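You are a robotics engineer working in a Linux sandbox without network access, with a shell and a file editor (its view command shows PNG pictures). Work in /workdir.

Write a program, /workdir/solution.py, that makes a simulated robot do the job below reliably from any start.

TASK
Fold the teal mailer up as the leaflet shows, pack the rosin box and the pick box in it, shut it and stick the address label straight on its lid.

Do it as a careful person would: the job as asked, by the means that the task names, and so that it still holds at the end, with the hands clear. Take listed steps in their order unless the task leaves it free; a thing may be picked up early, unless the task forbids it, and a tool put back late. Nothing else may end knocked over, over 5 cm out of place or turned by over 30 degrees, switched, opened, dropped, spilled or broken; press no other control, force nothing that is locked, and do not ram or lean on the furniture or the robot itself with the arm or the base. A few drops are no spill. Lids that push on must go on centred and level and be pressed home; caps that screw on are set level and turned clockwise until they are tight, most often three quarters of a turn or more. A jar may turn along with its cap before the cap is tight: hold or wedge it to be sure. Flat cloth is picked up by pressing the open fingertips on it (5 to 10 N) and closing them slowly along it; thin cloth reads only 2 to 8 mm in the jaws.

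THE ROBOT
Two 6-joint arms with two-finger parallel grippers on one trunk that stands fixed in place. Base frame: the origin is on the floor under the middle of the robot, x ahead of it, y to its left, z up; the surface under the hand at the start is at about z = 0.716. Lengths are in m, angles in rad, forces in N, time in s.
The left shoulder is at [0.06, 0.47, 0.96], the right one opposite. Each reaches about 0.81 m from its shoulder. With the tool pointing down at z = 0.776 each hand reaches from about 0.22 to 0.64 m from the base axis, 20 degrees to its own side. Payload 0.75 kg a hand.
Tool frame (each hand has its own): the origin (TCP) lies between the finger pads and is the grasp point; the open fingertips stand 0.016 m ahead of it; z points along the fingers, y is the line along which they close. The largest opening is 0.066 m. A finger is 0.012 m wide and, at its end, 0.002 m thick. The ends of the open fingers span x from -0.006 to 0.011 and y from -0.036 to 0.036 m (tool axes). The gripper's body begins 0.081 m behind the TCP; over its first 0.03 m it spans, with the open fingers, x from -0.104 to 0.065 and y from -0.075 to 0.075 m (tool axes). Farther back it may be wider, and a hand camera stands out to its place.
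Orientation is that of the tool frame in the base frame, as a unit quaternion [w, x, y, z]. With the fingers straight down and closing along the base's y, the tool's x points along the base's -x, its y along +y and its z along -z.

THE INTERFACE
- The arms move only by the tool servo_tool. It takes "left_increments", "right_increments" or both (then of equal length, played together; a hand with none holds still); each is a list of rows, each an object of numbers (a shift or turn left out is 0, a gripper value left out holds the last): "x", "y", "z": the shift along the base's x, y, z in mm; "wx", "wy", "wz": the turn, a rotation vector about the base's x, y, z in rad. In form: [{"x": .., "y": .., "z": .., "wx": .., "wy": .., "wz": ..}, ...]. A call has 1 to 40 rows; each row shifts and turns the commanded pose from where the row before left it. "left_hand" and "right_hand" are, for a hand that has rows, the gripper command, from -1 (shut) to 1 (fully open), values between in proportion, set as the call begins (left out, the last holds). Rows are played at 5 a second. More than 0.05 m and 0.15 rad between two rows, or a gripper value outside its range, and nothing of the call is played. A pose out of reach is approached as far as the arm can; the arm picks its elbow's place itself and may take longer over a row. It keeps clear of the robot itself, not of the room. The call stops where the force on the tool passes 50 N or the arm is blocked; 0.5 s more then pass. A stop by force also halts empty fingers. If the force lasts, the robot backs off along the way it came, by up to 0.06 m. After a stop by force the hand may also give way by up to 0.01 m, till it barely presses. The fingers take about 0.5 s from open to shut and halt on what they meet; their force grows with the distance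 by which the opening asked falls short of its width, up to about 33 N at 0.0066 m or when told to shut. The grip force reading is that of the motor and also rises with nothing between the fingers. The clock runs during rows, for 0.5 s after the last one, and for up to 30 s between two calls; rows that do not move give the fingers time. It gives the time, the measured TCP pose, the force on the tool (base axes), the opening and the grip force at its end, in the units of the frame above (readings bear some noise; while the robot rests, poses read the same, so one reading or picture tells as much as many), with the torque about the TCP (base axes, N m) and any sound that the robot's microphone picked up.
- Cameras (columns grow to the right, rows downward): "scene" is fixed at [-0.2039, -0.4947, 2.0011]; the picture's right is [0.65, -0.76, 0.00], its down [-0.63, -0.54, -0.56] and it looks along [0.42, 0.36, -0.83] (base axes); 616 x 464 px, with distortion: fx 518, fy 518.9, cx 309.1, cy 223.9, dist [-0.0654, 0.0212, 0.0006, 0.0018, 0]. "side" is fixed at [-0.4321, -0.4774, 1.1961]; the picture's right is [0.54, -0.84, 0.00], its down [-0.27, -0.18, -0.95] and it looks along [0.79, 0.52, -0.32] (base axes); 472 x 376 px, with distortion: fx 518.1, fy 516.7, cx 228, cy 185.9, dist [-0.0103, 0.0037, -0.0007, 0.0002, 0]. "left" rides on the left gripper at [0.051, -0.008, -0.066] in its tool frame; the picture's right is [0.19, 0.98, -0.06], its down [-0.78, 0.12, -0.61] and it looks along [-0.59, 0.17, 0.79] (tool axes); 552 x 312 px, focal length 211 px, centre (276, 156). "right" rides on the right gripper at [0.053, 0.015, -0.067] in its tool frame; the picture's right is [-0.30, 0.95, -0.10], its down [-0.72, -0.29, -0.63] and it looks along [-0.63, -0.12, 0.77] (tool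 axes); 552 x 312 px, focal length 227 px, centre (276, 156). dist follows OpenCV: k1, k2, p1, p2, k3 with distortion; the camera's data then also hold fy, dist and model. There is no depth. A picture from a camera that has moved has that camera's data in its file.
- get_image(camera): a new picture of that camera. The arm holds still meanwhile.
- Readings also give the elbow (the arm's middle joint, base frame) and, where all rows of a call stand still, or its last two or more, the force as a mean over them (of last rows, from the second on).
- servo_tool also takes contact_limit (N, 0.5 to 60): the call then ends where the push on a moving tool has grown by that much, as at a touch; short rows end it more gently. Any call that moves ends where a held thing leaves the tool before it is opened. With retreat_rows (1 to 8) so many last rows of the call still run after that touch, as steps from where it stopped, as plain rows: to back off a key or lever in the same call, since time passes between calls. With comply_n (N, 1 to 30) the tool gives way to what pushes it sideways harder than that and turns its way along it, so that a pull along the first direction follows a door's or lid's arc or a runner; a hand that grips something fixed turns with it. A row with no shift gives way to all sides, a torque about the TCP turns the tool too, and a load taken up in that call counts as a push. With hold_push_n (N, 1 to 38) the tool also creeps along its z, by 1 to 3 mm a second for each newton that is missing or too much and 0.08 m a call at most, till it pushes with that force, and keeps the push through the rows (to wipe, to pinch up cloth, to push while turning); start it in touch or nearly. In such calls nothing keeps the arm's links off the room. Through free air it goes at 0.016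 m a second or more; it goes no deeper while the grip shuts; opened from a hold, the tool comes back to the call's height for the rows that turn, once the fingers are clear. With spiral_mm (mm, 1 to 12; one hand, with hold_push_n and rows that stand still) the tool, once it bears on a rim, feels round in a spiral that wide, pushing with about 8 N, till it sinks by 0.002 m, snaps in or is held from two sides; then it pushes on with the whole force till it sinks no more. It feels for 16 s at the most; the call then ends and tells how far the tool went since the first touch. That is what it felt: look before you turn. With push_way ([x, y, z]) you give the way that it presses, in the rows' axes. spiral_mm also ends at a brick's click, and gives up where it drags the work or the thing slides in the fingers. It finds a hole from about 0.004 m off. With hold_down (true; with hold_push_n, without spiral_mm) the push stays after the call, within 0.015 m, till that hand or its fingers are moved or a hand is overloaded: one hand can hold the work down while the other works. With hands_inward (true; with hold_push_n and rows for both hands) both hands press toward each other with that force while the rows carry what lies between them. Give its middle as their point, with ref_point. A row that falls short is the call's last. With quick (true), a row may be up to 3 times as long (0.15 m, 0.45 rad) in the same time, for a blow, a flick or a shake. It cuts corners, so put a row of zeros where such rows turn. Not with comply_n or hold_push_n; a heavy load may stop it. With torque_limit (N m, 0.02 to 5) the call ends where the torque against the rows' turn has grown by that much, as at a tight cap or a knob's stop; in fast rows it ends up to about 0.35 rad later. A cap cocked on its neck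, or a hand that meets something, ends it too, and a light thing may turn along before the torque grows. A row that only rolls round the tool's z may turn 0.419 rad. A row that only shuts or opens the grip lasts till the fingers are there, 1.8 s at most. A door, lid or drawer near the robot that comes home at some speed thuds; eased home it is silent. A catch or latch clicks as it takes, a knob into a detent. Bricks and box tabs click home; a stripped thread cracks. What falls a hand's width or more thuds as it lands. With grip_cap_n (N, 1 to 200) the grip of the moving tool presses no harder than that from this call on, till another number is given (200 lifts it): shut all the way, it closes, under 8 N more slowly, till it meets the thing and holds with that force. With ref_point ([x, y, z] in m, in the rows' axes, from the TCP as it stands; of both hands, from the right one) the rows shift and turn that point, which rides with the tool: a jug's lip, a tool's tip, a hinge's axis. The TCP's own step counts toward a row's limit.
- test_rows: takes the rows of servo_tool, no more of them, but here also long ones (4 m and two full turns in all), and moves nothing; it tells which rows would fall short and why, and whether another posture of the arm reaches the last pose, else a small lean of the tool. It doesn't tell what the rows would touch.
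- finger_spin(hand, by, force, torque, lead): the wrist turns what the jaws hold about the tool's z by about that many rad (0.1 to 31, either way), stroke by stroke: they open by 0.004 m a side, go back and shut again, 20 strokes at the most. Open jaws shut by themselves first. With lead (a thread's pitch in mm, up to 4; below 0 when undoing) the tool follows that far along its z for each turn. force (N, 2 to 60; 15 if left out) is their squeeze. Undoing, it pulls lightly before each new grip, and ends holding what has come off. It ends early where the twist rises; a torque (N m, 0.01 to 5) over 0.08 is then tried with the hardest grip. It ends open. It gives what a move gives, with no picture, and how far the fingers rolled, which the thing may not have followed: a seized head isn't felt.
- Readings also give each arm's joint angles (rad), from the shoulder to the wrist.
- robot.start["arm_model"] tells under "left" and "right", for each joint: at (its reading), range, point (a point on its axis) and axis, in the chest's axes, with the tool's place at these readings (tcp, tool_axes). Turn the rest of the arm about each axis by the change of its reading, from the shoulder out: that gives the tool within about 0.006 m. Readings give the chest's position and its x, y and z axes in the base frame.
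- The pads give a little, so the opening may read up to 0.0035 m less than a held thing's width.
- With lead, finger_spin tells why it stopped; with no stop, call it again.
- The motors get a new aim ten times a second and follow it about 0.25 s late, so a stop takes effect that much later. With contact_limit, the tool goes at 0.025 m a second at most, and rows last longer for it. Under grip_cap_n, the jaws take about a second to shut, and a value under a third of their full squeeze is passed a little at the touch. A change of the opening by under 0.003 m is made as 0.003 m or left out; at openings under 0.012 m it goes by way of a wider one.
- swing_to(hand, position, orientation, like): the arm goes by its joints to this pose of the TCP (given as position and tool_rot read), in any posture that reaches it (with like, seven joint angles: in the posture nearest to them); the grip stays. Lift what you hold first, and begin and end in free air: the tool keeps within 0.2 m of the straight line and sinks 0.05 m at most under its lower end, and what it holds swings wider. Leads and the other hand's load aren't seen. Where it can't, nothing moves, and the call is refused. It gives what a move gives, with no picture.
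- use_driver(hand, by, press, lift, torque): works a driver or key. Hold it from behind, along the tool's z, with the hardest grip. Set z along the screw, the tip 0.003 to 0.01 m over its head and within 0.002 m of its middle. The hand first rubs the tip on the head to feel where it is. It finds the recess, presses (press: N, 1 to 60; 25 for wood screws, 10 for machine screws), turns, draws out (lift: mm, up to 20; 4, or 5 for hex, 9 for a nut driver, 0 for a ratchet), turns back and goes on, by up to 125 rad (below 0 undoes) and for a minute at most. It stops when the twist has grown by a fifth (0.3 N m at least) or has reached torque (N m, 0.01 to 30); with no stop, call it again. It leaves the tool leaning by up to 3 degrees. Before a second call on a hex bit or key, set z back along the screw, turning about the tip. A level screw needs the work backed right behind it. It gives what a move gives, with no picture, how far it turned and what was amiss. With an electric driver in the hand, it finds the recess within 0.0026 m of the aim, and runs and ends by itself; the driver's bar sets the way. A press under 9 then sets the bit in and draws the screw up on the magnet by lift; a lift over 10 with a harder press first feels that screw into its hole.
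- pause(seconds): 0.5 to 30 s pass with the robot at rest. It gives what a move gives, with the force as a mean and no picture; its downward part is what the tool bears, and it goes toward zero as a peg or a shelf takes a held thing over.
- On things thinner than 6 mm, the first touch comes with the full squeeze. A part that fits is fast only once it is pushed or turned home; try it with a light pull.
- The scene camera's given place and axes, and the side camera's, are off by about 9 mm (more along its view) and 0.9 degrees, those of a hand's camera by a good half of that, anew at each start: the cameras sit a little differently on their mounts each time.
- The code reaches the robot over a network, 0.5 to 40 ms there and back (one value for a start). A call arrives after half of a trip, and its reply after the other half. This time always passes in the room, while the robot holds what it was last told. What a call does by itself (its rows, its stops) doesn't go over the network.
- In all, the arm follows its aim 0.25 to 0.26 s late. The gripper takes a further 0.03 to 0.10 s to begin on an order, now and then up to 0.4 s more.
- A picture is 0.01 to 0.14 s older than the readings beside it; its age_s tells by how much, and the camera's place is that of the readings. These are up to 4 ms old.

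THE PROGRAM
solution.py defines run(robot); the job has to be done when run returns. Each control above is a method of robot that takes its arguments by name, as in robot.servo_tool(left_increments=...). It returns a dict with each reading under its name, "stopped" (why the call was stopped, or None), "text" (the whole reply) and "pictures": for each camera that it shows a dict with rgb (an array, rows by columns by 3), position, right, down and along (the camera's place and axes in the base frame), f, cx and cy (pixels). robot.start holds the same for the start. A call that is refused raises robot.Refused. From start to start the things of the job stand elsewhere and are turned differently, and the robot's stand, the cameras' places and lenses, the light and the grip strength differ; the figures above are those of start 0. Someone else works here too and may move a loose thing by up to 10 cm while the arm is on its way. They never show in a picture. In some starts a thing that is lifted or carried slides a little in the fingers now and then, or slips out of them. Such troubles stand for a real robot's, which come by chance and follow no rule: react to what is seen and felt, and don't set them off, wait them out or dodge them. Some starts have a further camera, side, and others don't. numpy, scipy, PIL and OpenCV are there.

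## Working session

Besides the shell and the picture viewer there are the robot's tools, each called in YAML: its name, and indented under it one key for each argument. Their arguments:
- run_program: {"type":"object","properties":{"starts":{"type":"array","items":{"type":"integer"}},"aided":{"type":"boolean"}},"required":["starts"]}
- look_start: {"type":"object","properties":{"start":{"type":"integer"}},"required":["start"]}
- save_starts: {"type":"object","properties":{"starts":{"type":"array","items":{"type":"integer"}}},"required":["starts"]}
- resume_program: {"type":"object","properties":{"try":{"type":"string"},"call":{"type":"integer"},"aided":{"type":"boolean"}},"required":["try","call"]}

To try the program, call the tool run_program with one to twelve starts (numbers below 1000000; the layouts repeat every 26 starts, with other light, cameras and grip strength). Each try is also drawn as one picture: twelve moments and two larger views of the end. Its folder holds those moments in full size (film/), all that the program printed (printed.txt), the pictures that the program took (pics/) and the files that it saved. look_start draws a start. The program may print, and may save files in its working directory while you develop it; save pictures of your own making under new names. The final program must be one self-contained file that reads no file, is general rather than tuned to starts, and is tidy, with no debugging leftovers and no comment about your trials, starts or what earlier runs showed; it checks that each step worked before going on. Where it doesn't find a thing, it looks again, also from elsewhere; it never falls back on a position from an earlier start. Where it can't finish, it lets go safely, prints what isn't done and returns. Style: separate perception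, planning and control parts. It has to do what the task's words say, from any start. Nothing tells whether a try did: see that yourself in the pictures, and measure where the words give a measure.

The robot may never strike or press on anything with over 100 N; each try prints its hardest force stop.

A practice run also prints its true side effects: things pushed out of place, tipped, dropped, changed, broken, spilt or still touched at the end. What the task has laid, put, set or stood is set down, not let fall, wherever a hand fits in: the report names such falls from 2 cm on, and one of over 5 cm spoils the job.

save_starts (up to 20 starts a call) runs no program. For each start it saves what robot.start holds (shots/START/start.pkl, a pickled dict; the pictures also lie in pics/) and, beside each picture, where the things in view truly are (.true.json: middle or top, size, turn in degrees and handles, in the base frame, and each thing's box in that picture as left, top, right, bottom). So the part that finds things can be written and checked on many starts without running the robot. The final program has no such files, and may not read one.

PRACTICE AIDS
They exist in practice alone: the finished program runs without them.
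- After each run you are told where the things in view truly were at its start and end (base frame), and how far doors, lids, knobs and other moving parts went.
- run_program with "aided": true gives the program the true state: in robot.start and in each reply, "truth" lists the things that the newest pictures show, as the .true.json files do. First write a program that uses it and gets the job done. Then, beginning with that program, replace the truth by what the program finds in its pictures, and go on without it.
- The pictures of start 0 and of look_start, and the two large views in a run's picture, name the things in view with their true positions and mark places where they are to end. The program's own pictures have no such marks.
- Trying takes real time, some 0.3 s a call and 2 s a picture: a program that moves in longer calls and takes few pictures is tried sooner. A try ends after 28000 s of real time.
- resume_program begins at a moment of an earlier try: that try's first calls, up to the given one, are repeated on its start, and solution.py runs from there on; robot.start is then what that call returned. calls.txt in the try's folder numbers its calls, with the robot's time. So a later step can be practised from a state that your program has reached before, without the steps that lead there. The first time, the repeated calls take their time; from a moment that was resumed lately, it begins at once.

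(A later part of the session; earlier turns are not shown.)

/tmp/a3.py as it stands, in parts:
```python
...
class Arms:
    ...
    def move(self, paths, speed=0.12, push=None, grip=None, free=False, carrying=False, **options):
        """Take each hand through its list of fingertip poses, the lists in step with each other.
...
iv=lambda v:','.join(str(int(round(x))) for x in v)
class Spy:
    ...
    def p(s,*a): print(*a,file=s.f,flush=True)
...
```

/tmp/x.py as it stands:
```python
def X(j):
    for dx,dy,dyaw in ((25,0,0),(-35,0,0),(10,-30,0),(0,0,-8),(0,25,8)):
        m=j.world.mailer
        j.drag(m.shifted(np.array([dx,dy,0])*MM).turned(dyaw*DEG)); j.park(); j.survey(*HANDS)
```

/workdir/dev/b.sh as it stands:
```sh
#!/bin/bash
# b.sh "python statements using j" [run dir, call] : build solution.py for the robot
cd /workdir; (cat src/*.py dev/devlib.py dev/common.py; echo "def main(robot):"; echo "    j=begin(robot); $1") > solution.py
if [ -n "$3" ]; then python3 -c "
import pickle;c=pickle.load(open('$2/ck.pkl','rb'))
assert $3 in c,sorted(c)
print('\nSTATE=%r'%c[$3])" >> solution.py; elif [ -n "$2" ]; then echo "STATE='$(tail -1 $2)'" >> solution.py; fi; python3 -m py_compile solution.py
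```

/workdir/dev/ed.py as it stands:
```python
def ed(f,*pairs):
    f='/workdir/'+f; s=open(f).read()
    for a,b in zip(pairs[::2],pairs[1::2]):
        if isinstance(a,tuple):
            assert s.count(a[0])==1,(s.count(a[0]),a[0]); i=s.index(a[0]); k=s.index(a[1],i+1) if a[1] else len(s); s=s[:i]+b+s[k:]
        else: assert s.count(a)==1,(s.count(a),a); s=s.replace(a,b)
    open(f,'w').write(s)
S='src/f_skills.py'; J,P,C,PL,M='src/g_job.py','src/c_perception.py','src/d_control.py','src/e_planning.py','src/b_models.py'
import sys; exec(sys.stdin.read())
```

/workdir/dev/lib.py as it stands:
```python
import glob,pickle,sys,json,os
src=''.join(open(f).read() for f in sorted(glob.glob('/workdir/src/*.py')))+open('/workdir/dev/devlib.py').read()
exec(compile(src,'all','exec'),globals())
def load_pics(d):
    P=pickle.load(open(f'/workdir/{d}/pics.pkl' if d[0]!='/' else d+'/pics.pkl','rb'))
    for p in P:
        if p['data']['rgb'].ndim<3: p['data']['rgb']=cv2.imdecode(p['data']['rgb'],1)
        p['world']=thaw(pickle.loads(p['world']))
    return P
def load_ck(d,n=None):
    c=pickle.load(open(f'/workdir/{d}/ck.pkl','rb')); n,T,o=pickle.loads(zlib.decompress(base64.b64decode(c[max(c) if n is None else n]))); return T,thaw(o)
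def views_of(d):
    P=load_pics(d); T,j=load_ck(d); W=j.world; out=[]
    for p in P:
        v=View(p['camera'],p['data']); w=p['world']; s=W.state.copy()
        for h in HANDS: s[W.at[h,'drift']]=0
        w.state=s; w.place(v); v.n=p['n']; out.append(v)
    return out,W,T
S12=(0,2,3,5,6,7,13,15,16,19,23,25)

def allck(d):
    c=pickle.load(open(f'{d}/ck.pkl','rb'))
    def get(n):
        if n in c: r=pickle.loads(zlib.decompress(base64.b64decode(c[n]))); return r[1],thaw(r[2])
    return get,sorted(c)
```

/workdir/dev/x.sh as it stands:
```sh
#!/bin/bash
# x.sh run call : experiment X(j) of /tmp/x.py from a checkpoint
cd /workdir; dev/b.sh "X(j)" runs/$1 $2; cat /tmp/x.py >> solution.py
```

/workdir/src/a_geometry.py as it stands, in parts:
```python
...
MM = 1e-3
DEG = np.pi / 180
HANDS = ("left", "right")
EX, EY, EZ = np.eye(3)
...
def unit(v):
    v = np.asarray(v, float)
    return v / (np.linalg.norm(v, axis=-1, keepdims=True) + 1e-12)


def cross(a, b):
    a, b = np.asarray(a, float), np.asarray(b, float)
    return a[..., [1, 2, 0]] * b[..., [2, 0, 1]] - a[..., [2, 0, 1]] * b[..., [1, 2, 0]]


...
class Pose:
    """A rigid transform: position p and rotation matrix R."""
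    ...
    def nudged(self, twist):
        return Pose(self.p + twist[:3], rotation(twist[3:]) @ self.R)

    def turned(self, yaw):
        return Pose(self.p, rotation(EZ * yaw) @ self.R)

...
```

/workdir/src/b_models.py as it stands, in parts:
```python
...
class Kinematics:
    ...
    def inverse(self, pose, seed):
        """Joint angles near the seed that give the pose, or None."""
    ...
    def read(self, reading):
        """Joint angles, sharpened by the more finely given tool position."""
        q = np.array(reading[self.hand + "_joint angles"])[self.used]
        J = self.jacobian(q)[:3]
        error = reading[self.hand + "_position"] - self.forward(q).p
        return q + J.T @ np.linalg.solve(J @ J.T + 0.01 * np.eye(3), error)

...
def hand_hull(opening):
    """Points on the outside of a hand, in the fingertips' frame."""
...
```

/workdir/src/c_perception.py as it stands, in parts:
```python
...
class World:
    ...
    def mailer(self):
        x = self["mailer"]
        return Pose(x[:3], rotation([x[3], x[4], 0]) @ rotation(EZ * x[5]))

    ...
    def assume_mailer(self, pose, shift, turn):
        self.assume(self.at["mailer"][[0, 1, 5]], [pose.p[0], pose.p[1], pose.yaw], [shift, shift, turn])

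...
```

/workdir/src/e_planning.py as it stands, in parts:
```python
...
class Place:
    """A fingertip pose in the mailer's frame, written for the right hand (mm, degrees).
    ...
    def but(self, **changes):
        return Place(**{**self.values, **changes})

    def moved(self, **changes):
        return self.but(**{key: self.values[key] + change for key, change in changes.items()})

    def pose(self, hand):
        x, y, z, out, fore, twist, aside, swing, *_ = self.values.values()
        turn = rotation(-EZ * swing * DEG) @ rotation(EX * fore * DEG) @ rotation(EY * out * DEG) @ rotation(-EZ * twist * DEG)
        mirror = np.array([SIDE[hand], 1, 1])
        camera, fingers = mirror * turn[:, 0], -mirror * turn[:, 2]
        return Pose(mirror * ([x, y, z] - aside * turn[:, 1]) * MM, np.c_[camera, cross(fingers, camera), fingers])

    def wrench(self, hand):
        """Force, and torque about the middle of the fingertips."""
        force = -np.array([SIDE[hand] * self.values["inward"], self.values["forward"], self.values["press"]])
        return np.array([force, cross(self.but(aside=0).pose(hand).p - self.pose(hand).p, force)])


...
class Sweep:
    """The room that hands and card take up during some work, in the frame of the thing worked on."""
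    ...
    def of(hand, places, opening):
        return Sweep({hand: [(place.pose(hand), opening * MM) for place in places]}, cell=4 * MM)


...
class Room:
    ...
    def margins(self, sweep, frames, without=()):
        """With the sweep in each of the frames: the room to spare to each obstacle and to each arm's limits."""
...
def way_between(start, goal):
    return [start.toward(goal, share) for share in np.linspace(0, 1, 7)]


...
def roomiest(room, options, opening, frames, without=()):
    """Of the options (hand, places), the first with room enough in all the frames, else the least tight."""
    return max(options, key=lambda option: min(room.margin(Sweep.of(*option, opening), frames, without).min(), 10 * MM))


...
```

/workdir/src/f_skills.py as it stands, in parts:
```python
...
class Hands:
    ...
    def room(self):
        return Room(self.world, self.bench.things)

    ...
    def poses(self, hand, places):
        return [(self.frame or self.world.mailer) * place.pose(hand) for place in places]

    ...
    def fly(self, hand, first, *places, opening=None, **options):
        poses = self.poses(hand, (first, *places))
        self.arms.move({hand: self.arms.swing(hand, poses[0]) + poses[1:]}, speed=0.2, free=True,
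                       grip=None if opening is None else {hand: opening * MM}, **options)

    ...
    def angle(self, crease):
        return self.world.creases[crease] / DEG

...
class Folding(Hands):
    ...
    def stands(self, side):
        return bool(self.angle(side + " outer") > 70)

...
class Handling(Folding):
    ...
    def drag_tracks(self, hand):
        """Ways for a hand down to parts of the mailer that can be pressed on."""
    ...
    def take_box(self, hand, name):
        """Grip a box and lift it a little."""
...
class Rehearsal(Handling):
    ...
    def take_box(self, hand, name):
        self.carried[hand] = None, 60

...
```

resume_program:
  try: "063_start13"
  call: 416
  aided: true

```text
start 13: the program ran to its end; ended at 982 s after 55 calls; force stops 0; side effects: none; picture: runs/072_start13/film.png
truly, at the start (base frame, m): teal mailer middle [0.331, 0.014, 0.727], turned -101.0 degrees; rosin box middle [0.228, 0.272, 0.736], turned -67.0 degrees; teal mailer inside top [0.335, 0.013, 0.729], turned -101.0 degrees; pick box middle [0.398, 0.339, 0.735], turned 32.0 degrees; address label middle [0.462, -0.254, 0.801], turned -101.0 degrees; teal mailer right outer wall middle [0.308, -0.109, 0.727], turned to -0.0 degrees (shut 90.0, open 0.0); teal mailer right wall top middle [0.301, -0.143, 0.727], turned to 0.0 degrees (shut 90.0, open 0.0); teal mailer right back ear middle [0.393, -0.113, 0.727], turned to 0.0 degrees (shut 90.0, open 0.0); teal mailer right inner wall middle [0.295, -0.177, 0.727], turned to 0.0 degrees (shut 90.0, open 0.0); teal mailer right front ear middle [0.227, -0.082, 0.727], turned to -0.0 degrees (shut 90.0, open 0.0); teal mailer back wall middle [0.415, -0.002, 0.727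], turned to -0.0 degrees (shut 90.0, open 0.0); teal mailer right lid wing middle [0.478, -0.12, 0.727], turned to 0.0 degrees (shut 90.0, open 0.0); teal mailer front wall middle [0.247, 0.03, 0.727], turned to 0.0 degrees (shut 90.0, open 0.0); teal mailer lid middle [0.497, -0.017, 0.727], turned to -0.0 degrees (shut 90.0, open 0.0); label feeder middle [0.502, -0.262, 0.763], turned -101.0 degrees; teal mailer left inner wall middle [0.366, 0.205, 0.727], turned to 0.0 degrees (shut 90.0, open 0.0)
truly, at the end (base frame, m): teal mailer middle [0.381, 0.02, 0.727], turned -92.0 degrees; rosin box middle [0.38, 0.058, 0.739], turned 87.0 degrees; teal mailer inside top [0.385, 0.02, 0.729], turned -92.0 degrees; pick box middle [0.377, 0.001, 0.738], turned -92.0 degrees; address label middle [0.462, -0.254, 0.801], turned -101.0 degrees; teal mailer right lid wing middle [0.431, -0.087, 0.843], turned to 0.9 degrees (shut 90.0, open 0.0); teal mailer right wall top middle [0.377, -0.07, 0.791], turned to 81.6 degrees (shut 90.0, open 0.0); teal mailer right outer wall middle [0.377, -0.073, 0.759], turned to 89.6 degrees (shut 90.0, open 0.0); teal mailer right inner wall middle [0.378, -0.066, 0.76], turned to 97.6 degrees (shut 90.0, open 0.0); teal mailer left wall top middle [0.384, 0.11, 0.79], turned to 93.1 degrees (shut 90.0, open 0.0); teal mailer left lid wing middle [0.439, 0.123, 0.843], turned to 0.6 degrees (shut 90.0, open 0.0); teal mailer left outer wall middle [0.384, 0.114, 0.759], turned to 89.6 degrees (shut 90.0, open 0.0); teal mailer left inner wall middle [0.384, 0.106, 0.759], turned to 86.2 degrees (shut 90.0, open 0.0); label feeder middle [0.502, -0.262, 0.763], turned -101.0 degrees; teal mailer tuck flap middle [0.435, 0.018,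 0.923], turned to 0.0 degrees (shut 90.0, open 0.0); teal mailer lid middle [0.435, 0.018, 0.843], turned to 0.1 degrees (shut 90.0, open 0.0)
truly, parts that move: teal mailer right outer wall turns from 90 (shut) to 0 (open) degrees: -0 at the start, -0 to 90.4 on the way, 89.6 at the end; teal mailer right wall top turns from 90 (shut) to 0 (open) degrees: 0 at the start, 0 to 81.6 on the way, 81.6 at the end; teal mailer right back ear turns from 90 (shut) to 0 (open) degrees: 0 at the start, 0 to 0 on the way, 0 at the end; teal mailer right inner wall turns from 90 (shut) to 0 (open) degrees: 0 at the start, 0 to 99.1 on the way, 97.6 at the end; teal mailer right front ear turns from 90 (shut) to 0 (open) degrees: -0 at the start, -0 to -0 on the way, -0 at the end; teal mailer back wall turns from 90 (shut) to 0 (open) degrees: -0 at the start, -0 to 89.8 on the way, 89.8 at the end; teal mailer right lid wing turns from 90 (shut) to 0 (open) degrees: 0 at the start, 0 to 1 on the way, 0.9 at the end; teal mailer front wall turns from 90 (shut) to 0 (open) degrees: 0 at the start, 0 to 89.4 on the way, 89.4 at the end
```

```bash
cd /workdir && d=$(ls -d runs/* | tail -1); echo $d; grep -E "^#|M[0-9]|TROU|EXC" $d/log.txt | cut -c1-150
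```

```text
runs/072_start13
# 416 drag 403,40/-91
417 L -87,-4,85 w0.0 | front=89 back=89 LFE=90? LBE=90? LO=90 LT=94 LI=86 RFE=90? RBE=90? RO=90? RT=80 RI=99 RW=1 M376,40,727/-91 R374,75,739/88 P372,
420 L -94,27,60 e-7,6,-9 R 89,28,70 e3,7,1 | back=90 M399,39,727/-86 R395,74,739/93 P398,19,738/-86
# 427 drag 366,38/-86
431 L -90,-41,68 e-1,-2,-1 R 82,-43,70 e-2,-4,1 | M381,37,727/-94 R382,72,739/84 P376,17,738/-94
432 L -209,-4,131 R 210,-3,130 | M381,36,727/-94 R382,71,739/85 P376,16,738/-94
# 438 drag 393,5/-94
442 L -58,10,68 e-1,2,-1 R 125,14,60 e9,6,-9 | LT=93 M384,7,727/-92 R383,43,739/87 P380,-13,738/-91
443 L -210,-4,131 R 210,-4,130 | M382,8,727/-92 R382,44,739/87 P379,-12,738/-92
# 449 drag 385,7/-100
453 L -93,15,61 e-7,7,-8 R 85,-18,70 e0,-2,1 | M379,9,727/-97 R382,44,739/82 P374,-11,738/-97
454 L -210,-5,131 R 209,-3,130 | M379,8,727/-97 P374,-12,738/-97
# 460 drag 381,32/-89
464 L -117,-22,56 e-7,-2,-13 R 62,7,66 e1,2,-3 | RT=82 RI=98 M381,19,727/-92 R380,57,739/87 P377,0,738/-92
465 L -209,-5,130 R 209,-4,130 | M381,20,727/-92 R380,58,739/87 P377,1,738/-92
```

```bash
cd /workdir && python3 dev/ed.py <<'E'
ed(S,('    def drag_tracks(self','    def take_box(self, hand, name):\n        """Grip'),'''    def drag_tracks(self, hand, ahead):
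        """Ways for a hand to press on flat card or, if its side is up, to straddle the corner that trails; and its opening."""
        if self.stands(hand):
            corners = [Place(82, -29 * ahead, z, out=out, swing=25 * ahead, inward=2) for z, out in ((42, 64), (54, 58), (54, 48))]
            return [[corner.moved(x=70, y=-10 * ahead, z=60), corner.moved(x=10, y=-10 * ahead), corner] for corner in corners], 60
        spots, entry = [(145, -18, -90)] + [(195, -25, twist) for twist in (-90, 90, 130, -130)], {"x": 210}
        if self.angle(hand + " outer") + self.angle(hand + " inner") > 15:
            spots = [(80, -20, -90)]
        elif self.angle("back") < 10:
            spots, entry = [(x, y, twist) for x, y in ((135, 0), (135, 35), (190, 0), (190, 35), (112, 85), (100, 165))
                            for twist in (90, 130, -90)], {}
        spots = [Place(x, y, 1.5, twist=twist) for x, y, twist in spots]
        return [[spot.but(z=130, **entry), spot.but(z=85), spot.but(z=12), spot.but(press=6)] for spot in spots], 0

    def drag(self, goal, pull=3, lean=5):
        """Slide the mailer over the table with both hands."""
        stations, tracks, paths, pushes = way_between(self.world.mailer, goal), {}, {}, {}
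        for hand in HANDS:
            options, opening = self.drag_tracks(hand, 1 if stations[0].inverse()(goal.p)[1] > -3 * MM else -1)
            _, (*tracks[hand], spot) = roomiest(self.room, [(hand, track) for track in options], opening, stations)
            upright = [station * spot.pose(hand) for station in stations]
            way = unit(upright[-1].p - upright[0].p)
            paths[hand] = [pose.nudged(np.r_[0, 0, 0, cross(EZ, way) * lean * DEG]) for pose in upright[:1] * 2 + upright]
            bearing = [(spot.wrench(hand) @ station.R.T).ravel() for station in stations]
            pushes[hand] = [np.zeros(6), bearing[0], *(bearing + np.r_[pull * way, 0, 0, 0])]
            self.fly(hand, *tracks[hand], opening=opening)
        self.arms.move(paths, speed=0.06, push=pushes)
        self.world.assume_mailer(goal, 6 * MM, 0.04)
        self.arms.move({hand: paths[hand][-1:] + self.poses(hand, track[::-1]) for hand, track in tracks.items()})

''')
E
dev/x.sh 063_start13 416
```

```text
(no output)
```

resume_program:
  try: "063_start13"
  call: 416
  aided: true

```text
start 13: the program ran to its end; ended at 934 s after 32 calls; force stops 0; side effects: none; picture: runs/073_start13/film.png
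truly, at the start (base frame, m): teal mailer middle [0.331, 0.014, 0.727], turned -101.0 degrees; rosin box middle [0.228, 0.272, 0.736], turned -67.0 degrees; teal mailer inside top [0.335, 0.013, 0.729], turned -101.0 degrees; pick box middle [0.398, 0.339, 0.735], turned 32.0 degrees; address label middle [0.462, -0.254, 0.801], turned -101.0 degrees; teal mailer right outer wall middle [0.308, -0.109, 0.727], turned to -0.0 degrees (shut 90.0, open 0.0); teal mailer right wall top middle [0.301, -0.143, 0.727], turned to 0.0 degrees (shut 90.0, open 0.0); teal mailer right back ear middle [0.393, -0.113, 0.727], turned to 0.0 degrees (shut 90.0, open 0.0); teal mailer right inner wall middle [0.295, -0.177, 0.727], turned to 0.0 degrees (shut 90.0, open 0.0); teal mailer right front ear middle [0.227, -0.082, 0.727], turned to -0.0 degrees (shut 90.0, open 0.0); teal mailer back wall middle [0.415, -0.002, 0.727], turned to -0.0 degrees (shut 90.0, open 0.0); teal mailer right lid wing middle [0.478, -0.12, 0.727], turned to 0.0 degrees (shut 90.0, open 0.0); teal mailer front wall middle [0.247, 0.03, 0.727], turned to 0.0 degrees (shut 90.0, open 0.0); teal mailer lid middle [0.497, -0.017, 0.727], turned to -0.0 degrees (shut 90.0, open 0.0); label feeder middle [0.502, -0.262, 0.763], turned -101.0 degrees; teal mailer left inner wall middle [0.366, 0.205, 0.727], turned to 0.0 degrees (shut 90.0, open 0.0)
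truly, at the end (base frame, m): teal mailer middle [0.373, 0.013, 0.727], turned -88.0 degrees; rosin box middle [0.369, 0.048, 0.739], turned 92.0 degrees; pick box middle [0.371, -0.008, 0.738], turned -88.0 degrees; address label middle [0.462, -0.254, 0.801], turned -101.0 degrees; teal mailer right wall top middle [0.377, -0.077, 0.791], turned to 80.2 degrees (shut 90.0, open 0.0); teal mailer left wall top middle [0.37, 0.103, 0.79], turned to 93.6 degrees (shut 90.0, open 0.0); teal mailer right outer wall middle [0.377, -0.081, 0.759], turned to 89.7 degrees (shut 90.0, open 0.0); teal mailer left outer wall middle [0.37, 0.106, 0.759], turned to 89.6 degrees (shut 90.0, open 0.0); teal mailer right inner wall middle [0.377, -0.074, 0.76], turned to 99.1 degrees (shut 90.0, open 0.0); teal mailer left inner wall middle [0.37, 0.099, 0.759], turned to 85.8 degrees (shut 90.0, open 0.0); teal mailer right lid wing middle [0.429, -0.091, 0.843], turned to 1.4 degrees (shut 90.0, open 0.0); teal mailer left lid wing middle [0.421, 0.12, 0.843], turned to 0.6 degrees (shut 90.0, open 0.0); teal mailer front wall middle [0.32, 0.011, 0.758], turned to 90.4 degrees (shut 90.0, open 0.0); teal mailer back wall middle [0.427, 0.015, 0.759], turned to 90.5 degrees (shut 90.0, open 0.0); teal mailer lid middle [0.425, 0.015, 0.843], turned to 1.1 degrees (shut 90.0, open 0.0); teal mailer tuck flap middle [0.423, 0.015, 0.923], turned to 0.0 degrees (shut 90.0, open 0.0)
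truly, parts that move: teal mailer right outer wall turns from 90 (shut) to 0 (open) degrees: -0 at the start, -0 to 90.4 on the way, 89.7 at the end; teal mailer right wall top turns from 90 (shut) to 0 (open) degrees: 0 at the start, 0 to 80.2 on the way, 80.2 at the end; teal mailer right back ear turns from 90 (shut) to 0 (open) degrees: 0 at the start, 0 to 0 on the way, 0 at the end; teal mailer right inner wall turns from 90 (shut) to 0 (open) degrees: 0 at the start, 0 to 99.1 on the way, 99.1 at the end; teal mailer right front ear turns from 90 (shut) to 0 (open) degrees: -0 at the start, -0 to -0 on the way, -0 at the end; teal mailer back wall turns from 90 (shut) to 0 (open) degrees: -0 at the start, -0 to 90.6 on the way, 90.5 at the end; teal mailer right lid wing turns from 90 (shut) to 0 (open) degrees: 0 at the start, 0 to 7.8 on the way, 1.4 at the end; teal mailer front wall turns from 90 (shut) to 0 (open) degrees: 0 at the start, 0 to 90.4 on the way, 90.4 at the end
```

```bash
cd /workdir && d=$(ls -d runs/* | tail -1); echo $d; grep -E "^#|M[0-9]|TROU|EXC|tight|W=" $d/log.txt | sed 's/ R[0-9]*,[-0-9]*,7.*//' | cut -c1-150
```

```text
runs/073_start13
# 416 drag 403,40/-91
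417 L -91,-39,56 w60.1 | front=89 back=89 LFE=90? LBE=90? LO=90 LT=94 LI=86 RFE=90? RBE=90? RO=90? RT=80 RI=99 RW=1 M376,40,727/-91
419 L -82,-1,56 e0,3,2 R 83,1,57 e1,5,3 | front=90 back=90 M405,41,727/-90
# 426 drag 372,41/-90
429 L -82,-15,38 e0,-9,-4 R 81,-12,55 e-1,-6,1 | back=91 lid=2 RW=8 M359,43,728/-87/tilt1
430 L -151,39,102 R 151,39,115 | back=90 RW=1 M361,44,727/-88
# 436 drag 373,13/-88
439 L -47,-20,57 e5,0,3 R 117,-15,52 e5,5,-2 | lid=1 M375,9,728/-87/tilt1
440 L -152,-40,113 R 153,-38,114 | M373,13,727/-88
# 446 drag 376,12/-96
TROUBLE 448 a hand cannot reach where it has to go < drag X
EXC Trouble('a hand cannot reach where it has to go') X>g>drag>_move>move
```

```bash
cd /workdir && sed -n 1,105p src/b_models.py | grep -n "def \|\"\"\"" | head -30; sed -n '/def ease/,/^$/p' src/b_models.py; cat > /tmp/t.py <<'E'
exec(open('dev/lib.py').read())
T,j=load_ck('runs/073_start13',446); w=j.world; z=w.mailer.p[2]
for ahead in (1,-1):
  for sw,zz,out in ((25,42,64),(25,54,58),(25,54,48),(25,50,35),(40,50,25),(18,45,60)):
    c=Place(82,-29*ahead,zz,out=out,swing=sw*ahead); o=[]
    for hand in HANDS:
        s=Sweep.of(hand,[c.moved(x=70, y=-10 * ahead, z=60),c],60)
        o.append(iv(j.room.margins(s,[Pose([x,y,z]).turned(a*DEG) for x,y in ((.33,0),(.376,.012),(.42,.05)) for a in (-105,-90,-75)])[hand]*1e3))
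    print(ahead,sw,zz,out,*o)
E
python3 /tmp/t.py
```

```text
9:def read_tool(reading, hand):
15:    """One arm's nominal kinematics, from the model that the robot gives."""
17:    def __init__(self, start, hand):
29:    def chain(self, q):
30:        """The tool's pose, and a point on and the direction of each joint's axis."""
39:    def forward(self, q):
42:    def jacobian(self, q, at=None):
46:    def inverse(self, pose, seed):
47:        """Joint angles near the seed that give the pose, or None."""
60:    def posture(self, pose, seed):
61:        """Joint angles for a pose that may be far from the seed, with the wrist bent its usual way."""
69:    def slack(self, q):
70:        """How far the joints are from the nearest limit."""
73:    def ease(self, positions, turns):
74:        """For many tool poses at once: how far the joints stay from their limits and from straight."""
88:    def read(self, reading):
89:        """Joint angles, sharpened by the more finely given tool position."""
95:    def gravity(self, q):
96:        """Rough torque of the arm's own weight on each joint."""
    def ease(self, positions, turns):
        """For many tool poses at once: how far the joints stay from their limits and from straight."""
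        shoulder, elbow, wrist = self.points[[1, 2, 4]]
        upper, fore = np.linalg.norm(elbow - shoulder), np.linalg.norm(wrist - elbow)
        span = positions + turns @ self.tool.inverse()(wrist) - shoulder
        bend = np.arccos(np.clip((np.sum(span ** 2, axis=-1) - upper ** 2 - fore ** 2) / (2 * upper * fore), -1, 1))
        slope = angle_between(span, EZ) - np.arctan2(fore * np.sin(bend), upper + fore * np.cos(bend))
        outward = unit(span * [1, 1, 0])
        forearm = outward * np.sin(slope + bend)[..., None] + EZ * np.cos(slope + bend)[..., None]
        hinge, flexion = cross(forearm, turns[..., 2]), angle_between(forearm, turns[..., 2])
        most = self.limits[:, 1]
        return np.min([bend - 0.25, 2 * (most[1] - self.rest[1] + angle_between(elbow - shoulder, EZ) - slope),
                       most[3] - angle_between(hinge, cross(EZ, outward)), most[4] - flexion, flexion - 0.12,
                       most[5] - angle_between(hinge, turns[..., 1])], axis=0)

1 25 42 64 9,-6,-4,20,0,-6,29,6,-8 -3,-6,9,-4,0,22,-3,10,40
1 25 54 58 21,-2,3,33,7,-3,43,16,-7 3,-2,21,1,7,36,1,20,53
1 25 54 48 40,7,17,43,24,6,50,35,-4 17,7,40,13,25,39,10,17,37
1 25 50 35 20,-2,3,28,4,-4,37,14,-8 3,-2,20,-2,3,27,4,11,35
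1 40 50 25 16,14,27,23,16,24,28,16,19 27,14,16,29,20,26,39,33,39
1 18 45 60 24,2,-6,36,11,-7,45,20,-1 -6,2,24,-9,13,39,-5,28,60
-1 25 42 64 41,58,36,19,60,48,-2,47,56 37,58,41,52,55,11,61,23,-61
-1 25 54 58 57,68,50,36,75,61,17,63,67 50,68,57,65,70,27,75,37,-51
-1 25 54 48 72,84,61,52,89,68,35,77,77 61,84,72,66,82,43,70,48,-41
-1 25 50 35 86,73,49,67,83,57,53,89,67 49,73,86,57,83,57,67,54,-13
-1 40 50 25 79,87,65,59,90,75,46,80,83 65,87,79,76,80,46,70,32,-26
-1 18 45 60 61,58,35,43,68,47,26,66,56 35,58,61,51,73,36,72,44,-17
```

```bash
cd /workdir && cat > /tmp/t.py <<'E'
exec(open('dev/lib.py').read())
T,j=load_ck('runs/073_start13',446); w=j.world; z=w.mailer.p[2]
for ahead in (1,):
  for sw,tw,zz,out in ((0,33,36,45),(0,33,36,30),(-10,38,36,40),(-10,38,32,50),(-15,45,36,35),(10,22,40,50)):
    c=Place(95,-3*ahead,zz,out=out,swing=sw*ahead,twist=tw,aside=30*ahead); o=[]
    for hand in HANDS:
        s=Sweep.of(hand,[c.moved(x=70, y=-10 * ahead, z=60),c],60)
        o.append(iv(j.room.margins(s,[Pose([x,y,z]).turned(a*DEG) for x,y in ((.33,0),(.376,.012),(.42,.05)) for a in (-105,-90,-75)])[hand]*1e3))
    print(sw,tw,zz,out,*o,iv(c.pose('right')([0,.03,0])*1e3),iv(c.pose('right')([0,-.03,0])*1e3),iv(c.pose('right')(hand_hull(.06)).min(0)*1e3))
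E
python3 /tmp/t.py
```

```text
0 33 36 45 62,42,26,70,47,30,79,56,37 26,42,62,26,45,68,22,47,74 72,-53,59 95,-3,36 69,-102,33
0 33 36 30 51,29,7,60,37,15,69,46,23 7,29,51,16,37,60,28,48,73 67,-53,52 95,-3,36 39,-102,34
-10 38 36 40 70,47,26,79,54,32,89,64,40 26,47,70,29,53,78,33,60,72 75,-54,60 95,-3,36 64,-93,33
-10 38 32 50 81,61,48,89,67,50,87,75,56 48,61,81,46,64,88,42,66,63 80,-54,60 95,-3,32 77,-90,29
-15 45 36 35 73,49,26,82,58,34,91,67,43 26,49,73,33,57,82,41,67,67 72,-53,60 95,-3,36 48,-88,34
10 22 40 50 58,46,8,63,47,33,71,53,41 8,46,58,29,43,60,22,38,62 71,-55,57 95,-3,40 68,-119,36
```

```bash
cd /workdir && python3 dev/ed.py <<'E'
ed(S,('            corners = [Place(82','            return [[corner'),'''            corners = ([Place(95, -5, z, out=out, twist=33, aside=30, inward=2) for z, out in ((22, 45), (34, 33))] if ahead > 0 else
                       [Place(82, 31, z, out=out, swing=-25, inward=2) for z, out in ((44, 64), (54, 58))])
''','def drag(self, goal, pull=3, lean=5):','def drag(self, goal, lean=5):',
'''            bearing = [(spot''','''            pull = 0.3 + 0.5 * spot.values["press"]
            bearing = [(spot''')
E
dev/x.sh 063_start13 416
```

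```text
(no output)
```

resume_program:
  try: "063_start13"
  call: 416
  aided: true

```text
start 13: the program ran to its end; ended at 964 s after 50 calls; force stops 0; side effects: none; picture: runs/074_start13/film.png
truly, at the start (base frame, m): teal mailer middle [0.331, 0.014, 0.727], turned -101.0 degrees; rosin box middle [0.228, 0.272, 0.736], turned -67.0 degrees; teal mailer inside top [0.335, 0.013, 0.729], turned -101.0 degrees; pick box middle [0.398, 0.339, 0.735], turned 32.0 degrees; address label middle [0.462, -0.254, 0.801], turned -101.0 degrees; teal mailer right outer wall middle [0.308, -0.109, 0.727], turned to -0.0 degrees (shut 90.0, open 0.0); teal mailer right wall top middle [0.301, -0.143, 0.727], turned to 0.0 degrees (shut 90.0, open 0.0); teal mailer right back ear middle [0.393, -0.113, 0.727], turned to 0.0 degrees (shut 90.0, open 0.0); teal mailer right inner wall middle [0.295, -0.177, 0.727], turned to 0.0 degrees (shut 90.0, open 0.0); teal mailer right front ear middle [0.227, -0.082, 0.727], turned to -0.0 degrees (shut 90.0, open 0.0); teal mailer back wall middle [0.415, -0.002, 0.727], turned to -0.0 degrees (shut 90.0, open 0.0); teal mailer right lid wing middle [0.478, -0.12, 0.727], turned to 0.0 degrees (shut 90.0, open 0.0); teal mailer front wall middle [0.247, 0.03, 0.727], turned to 0.0 degrees (shut 90.0, open 0.0); teal mailer lid middle [0.497, -0.017, 0.727], turned to -0.0 degrees (shut 90.0, open 0.0); label feeder middle [0.502, -0.262, 0.763], turned -101.0 degrees; teal mailer left inner wall middle [0.366, 0.205, 0.727], turned to 0.0 degrees (shut 90.0, open 0.0)
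truly, at the end (base frame, m): teal mailer middle [0.388, 0.041, 0.727], turned -92.0 degrees; rosin box middle [0.384, 0.077, 0.739], turned 88.0 degrees; teal mailer inside top [0.392, 0.041, 0.729], turned -92.0 degrees; pick box middle [0.381, 0.02, 0.738], turned -92.0 degrees; address label middle [0.462, -0.254, 0.801], turned -101.0 degrees; teal mailer left lid wing middle [0.444, 0.145, 0.843], turned to 0.6 degrees (shut 90.0, open 0.0); teal mailer right lid wing middle [0.438, -0.065, 0.843], turned to 1.0 degrees (shut 90.0, open 0.0); teal mailer left wall top middle [0.39, 0.132, 0.79], turned to 93.5 degrees (shut 90.0, open 0.0); teal mailer right wall top middle [0.385, -0.049, 0.791], turned to 80.2 degrees (shut 90.0, open 0.0); teal mailer left outer wall middle [0.39, 0.135, 0.759], turned to 89.6 degrees (shut 90.0, open 0.0); teal mailer right outer wall middle [0.385, -0.052, 0.759], turned to 89.7 degrees (shut 90.0, open 0.0); teal mailer left inner wall middle [0.39, 0.128, 0.759], turned to 85.8 degrees (shut 90.0, open 0.0); teal mailer right inner wall middle [0.385, -0.045, 0.76], turned to 99.0 degrees (shut 90.0, open 0.0); label feeder middle [0.502, -0.262, 0.763], turned -101.0 degrees; teal mailer tuck flap middle [0.442, 0.04, 0.923], turned to 0.0 degrees (shut 90.0, open 0.0); teal mailer front wall middle [0.334, 0.043, 0.758], turned to 90.2 degrees (shut 90.0, open 0.0)
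truly, parts that move: teal mailer right outer wall turns from 90 (shut) to 0 (open) degrees: -0 at the start, -0 to 90.4 on the way, 89.7 at the end; teal mailer right wall top turns from 90 (shut) to 0 (open) degrees: 0 at the start, 0 to 80.2 on the way, 80.2 at the end; teal mailer right back ear turns from 90 (shut) to 0 (open) degrees: 0 at the start, 0 to 0 on the way, 0 at the end; teal mailer right inner wall turns from 90 (shut) to 0 (open) degrees: 0 at the start, 0 to 99.1 on the way, 99 at the end; teal mailer right front ear turns from 90 (shut) to 0 (open) degrees: -0 at the start, -0 to -0 on the way, -0 at the end; teal mailer back wall turns from 90 (shut) to 0 (open) degrees: -0 at the start, -0 to 90.1 on the way, 90 at the end; teal mailer right lid wing turns from 90 (shut) to 0 (open) degrees: 0 at the start, 0 to 1 on the way, 1 at the end; teal mailer front wall turns from 90 (shut) to 0 (open) degrees: 0 at the start, 0 to 90.2 on the way, 90.2 at the end
```

```bash
cd /workdir && d=$(ls -d runs/* | tail -1); echo $d; grep -E "^#|M[0-9]|TROU|EXC|tight|W=" $d/log.txt | sed 's/ R[0-9]*,[-0-9]*,7.*//' | cut -c1-150
```

```text
runs/074_start13
# 416 drag 403,40/-91
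417 L -93,-40,33 w60.1 | front=89 back=89 LFE=90? LBE=90? LO=90 LT=94 LI=86 RFE=90? RBE=90? RO=90 RT=80 RI=99 RW=1 M376,40,727/-91
419 L -84,-7,33 R 84,-6,33 | front=90 back=90 M406,41,727/-90
420 L -153,-41,93 R 153,-41,94 | M407,41,727/-90
# 426 drag 374,40/-90
429 L -81,-5,43 R 83,-6,52 e0,-2,-2 | M370,42,727/-91
430 L -152,40,103 R 152,41,114 | M370,43,727/-90
# 436 drag 383,12/-90
439 L -54,-20,32 R 114,-21,33 | M384,14,727/-91
# 446 drag 386,13/-99
449 L -87,-19,33 R 79,-43,32 | M388,14,727/-99
# 456 drag 390,38/-91
459 L -110,15,43 R 52,38,53 | M387,41,727/-92
460 L -152,41,104 R 152,40,114 | M388,41,727/-92
```

```bash
cd /workdir && dev/b.sh "j.work()"
```

```text
(no output)
```

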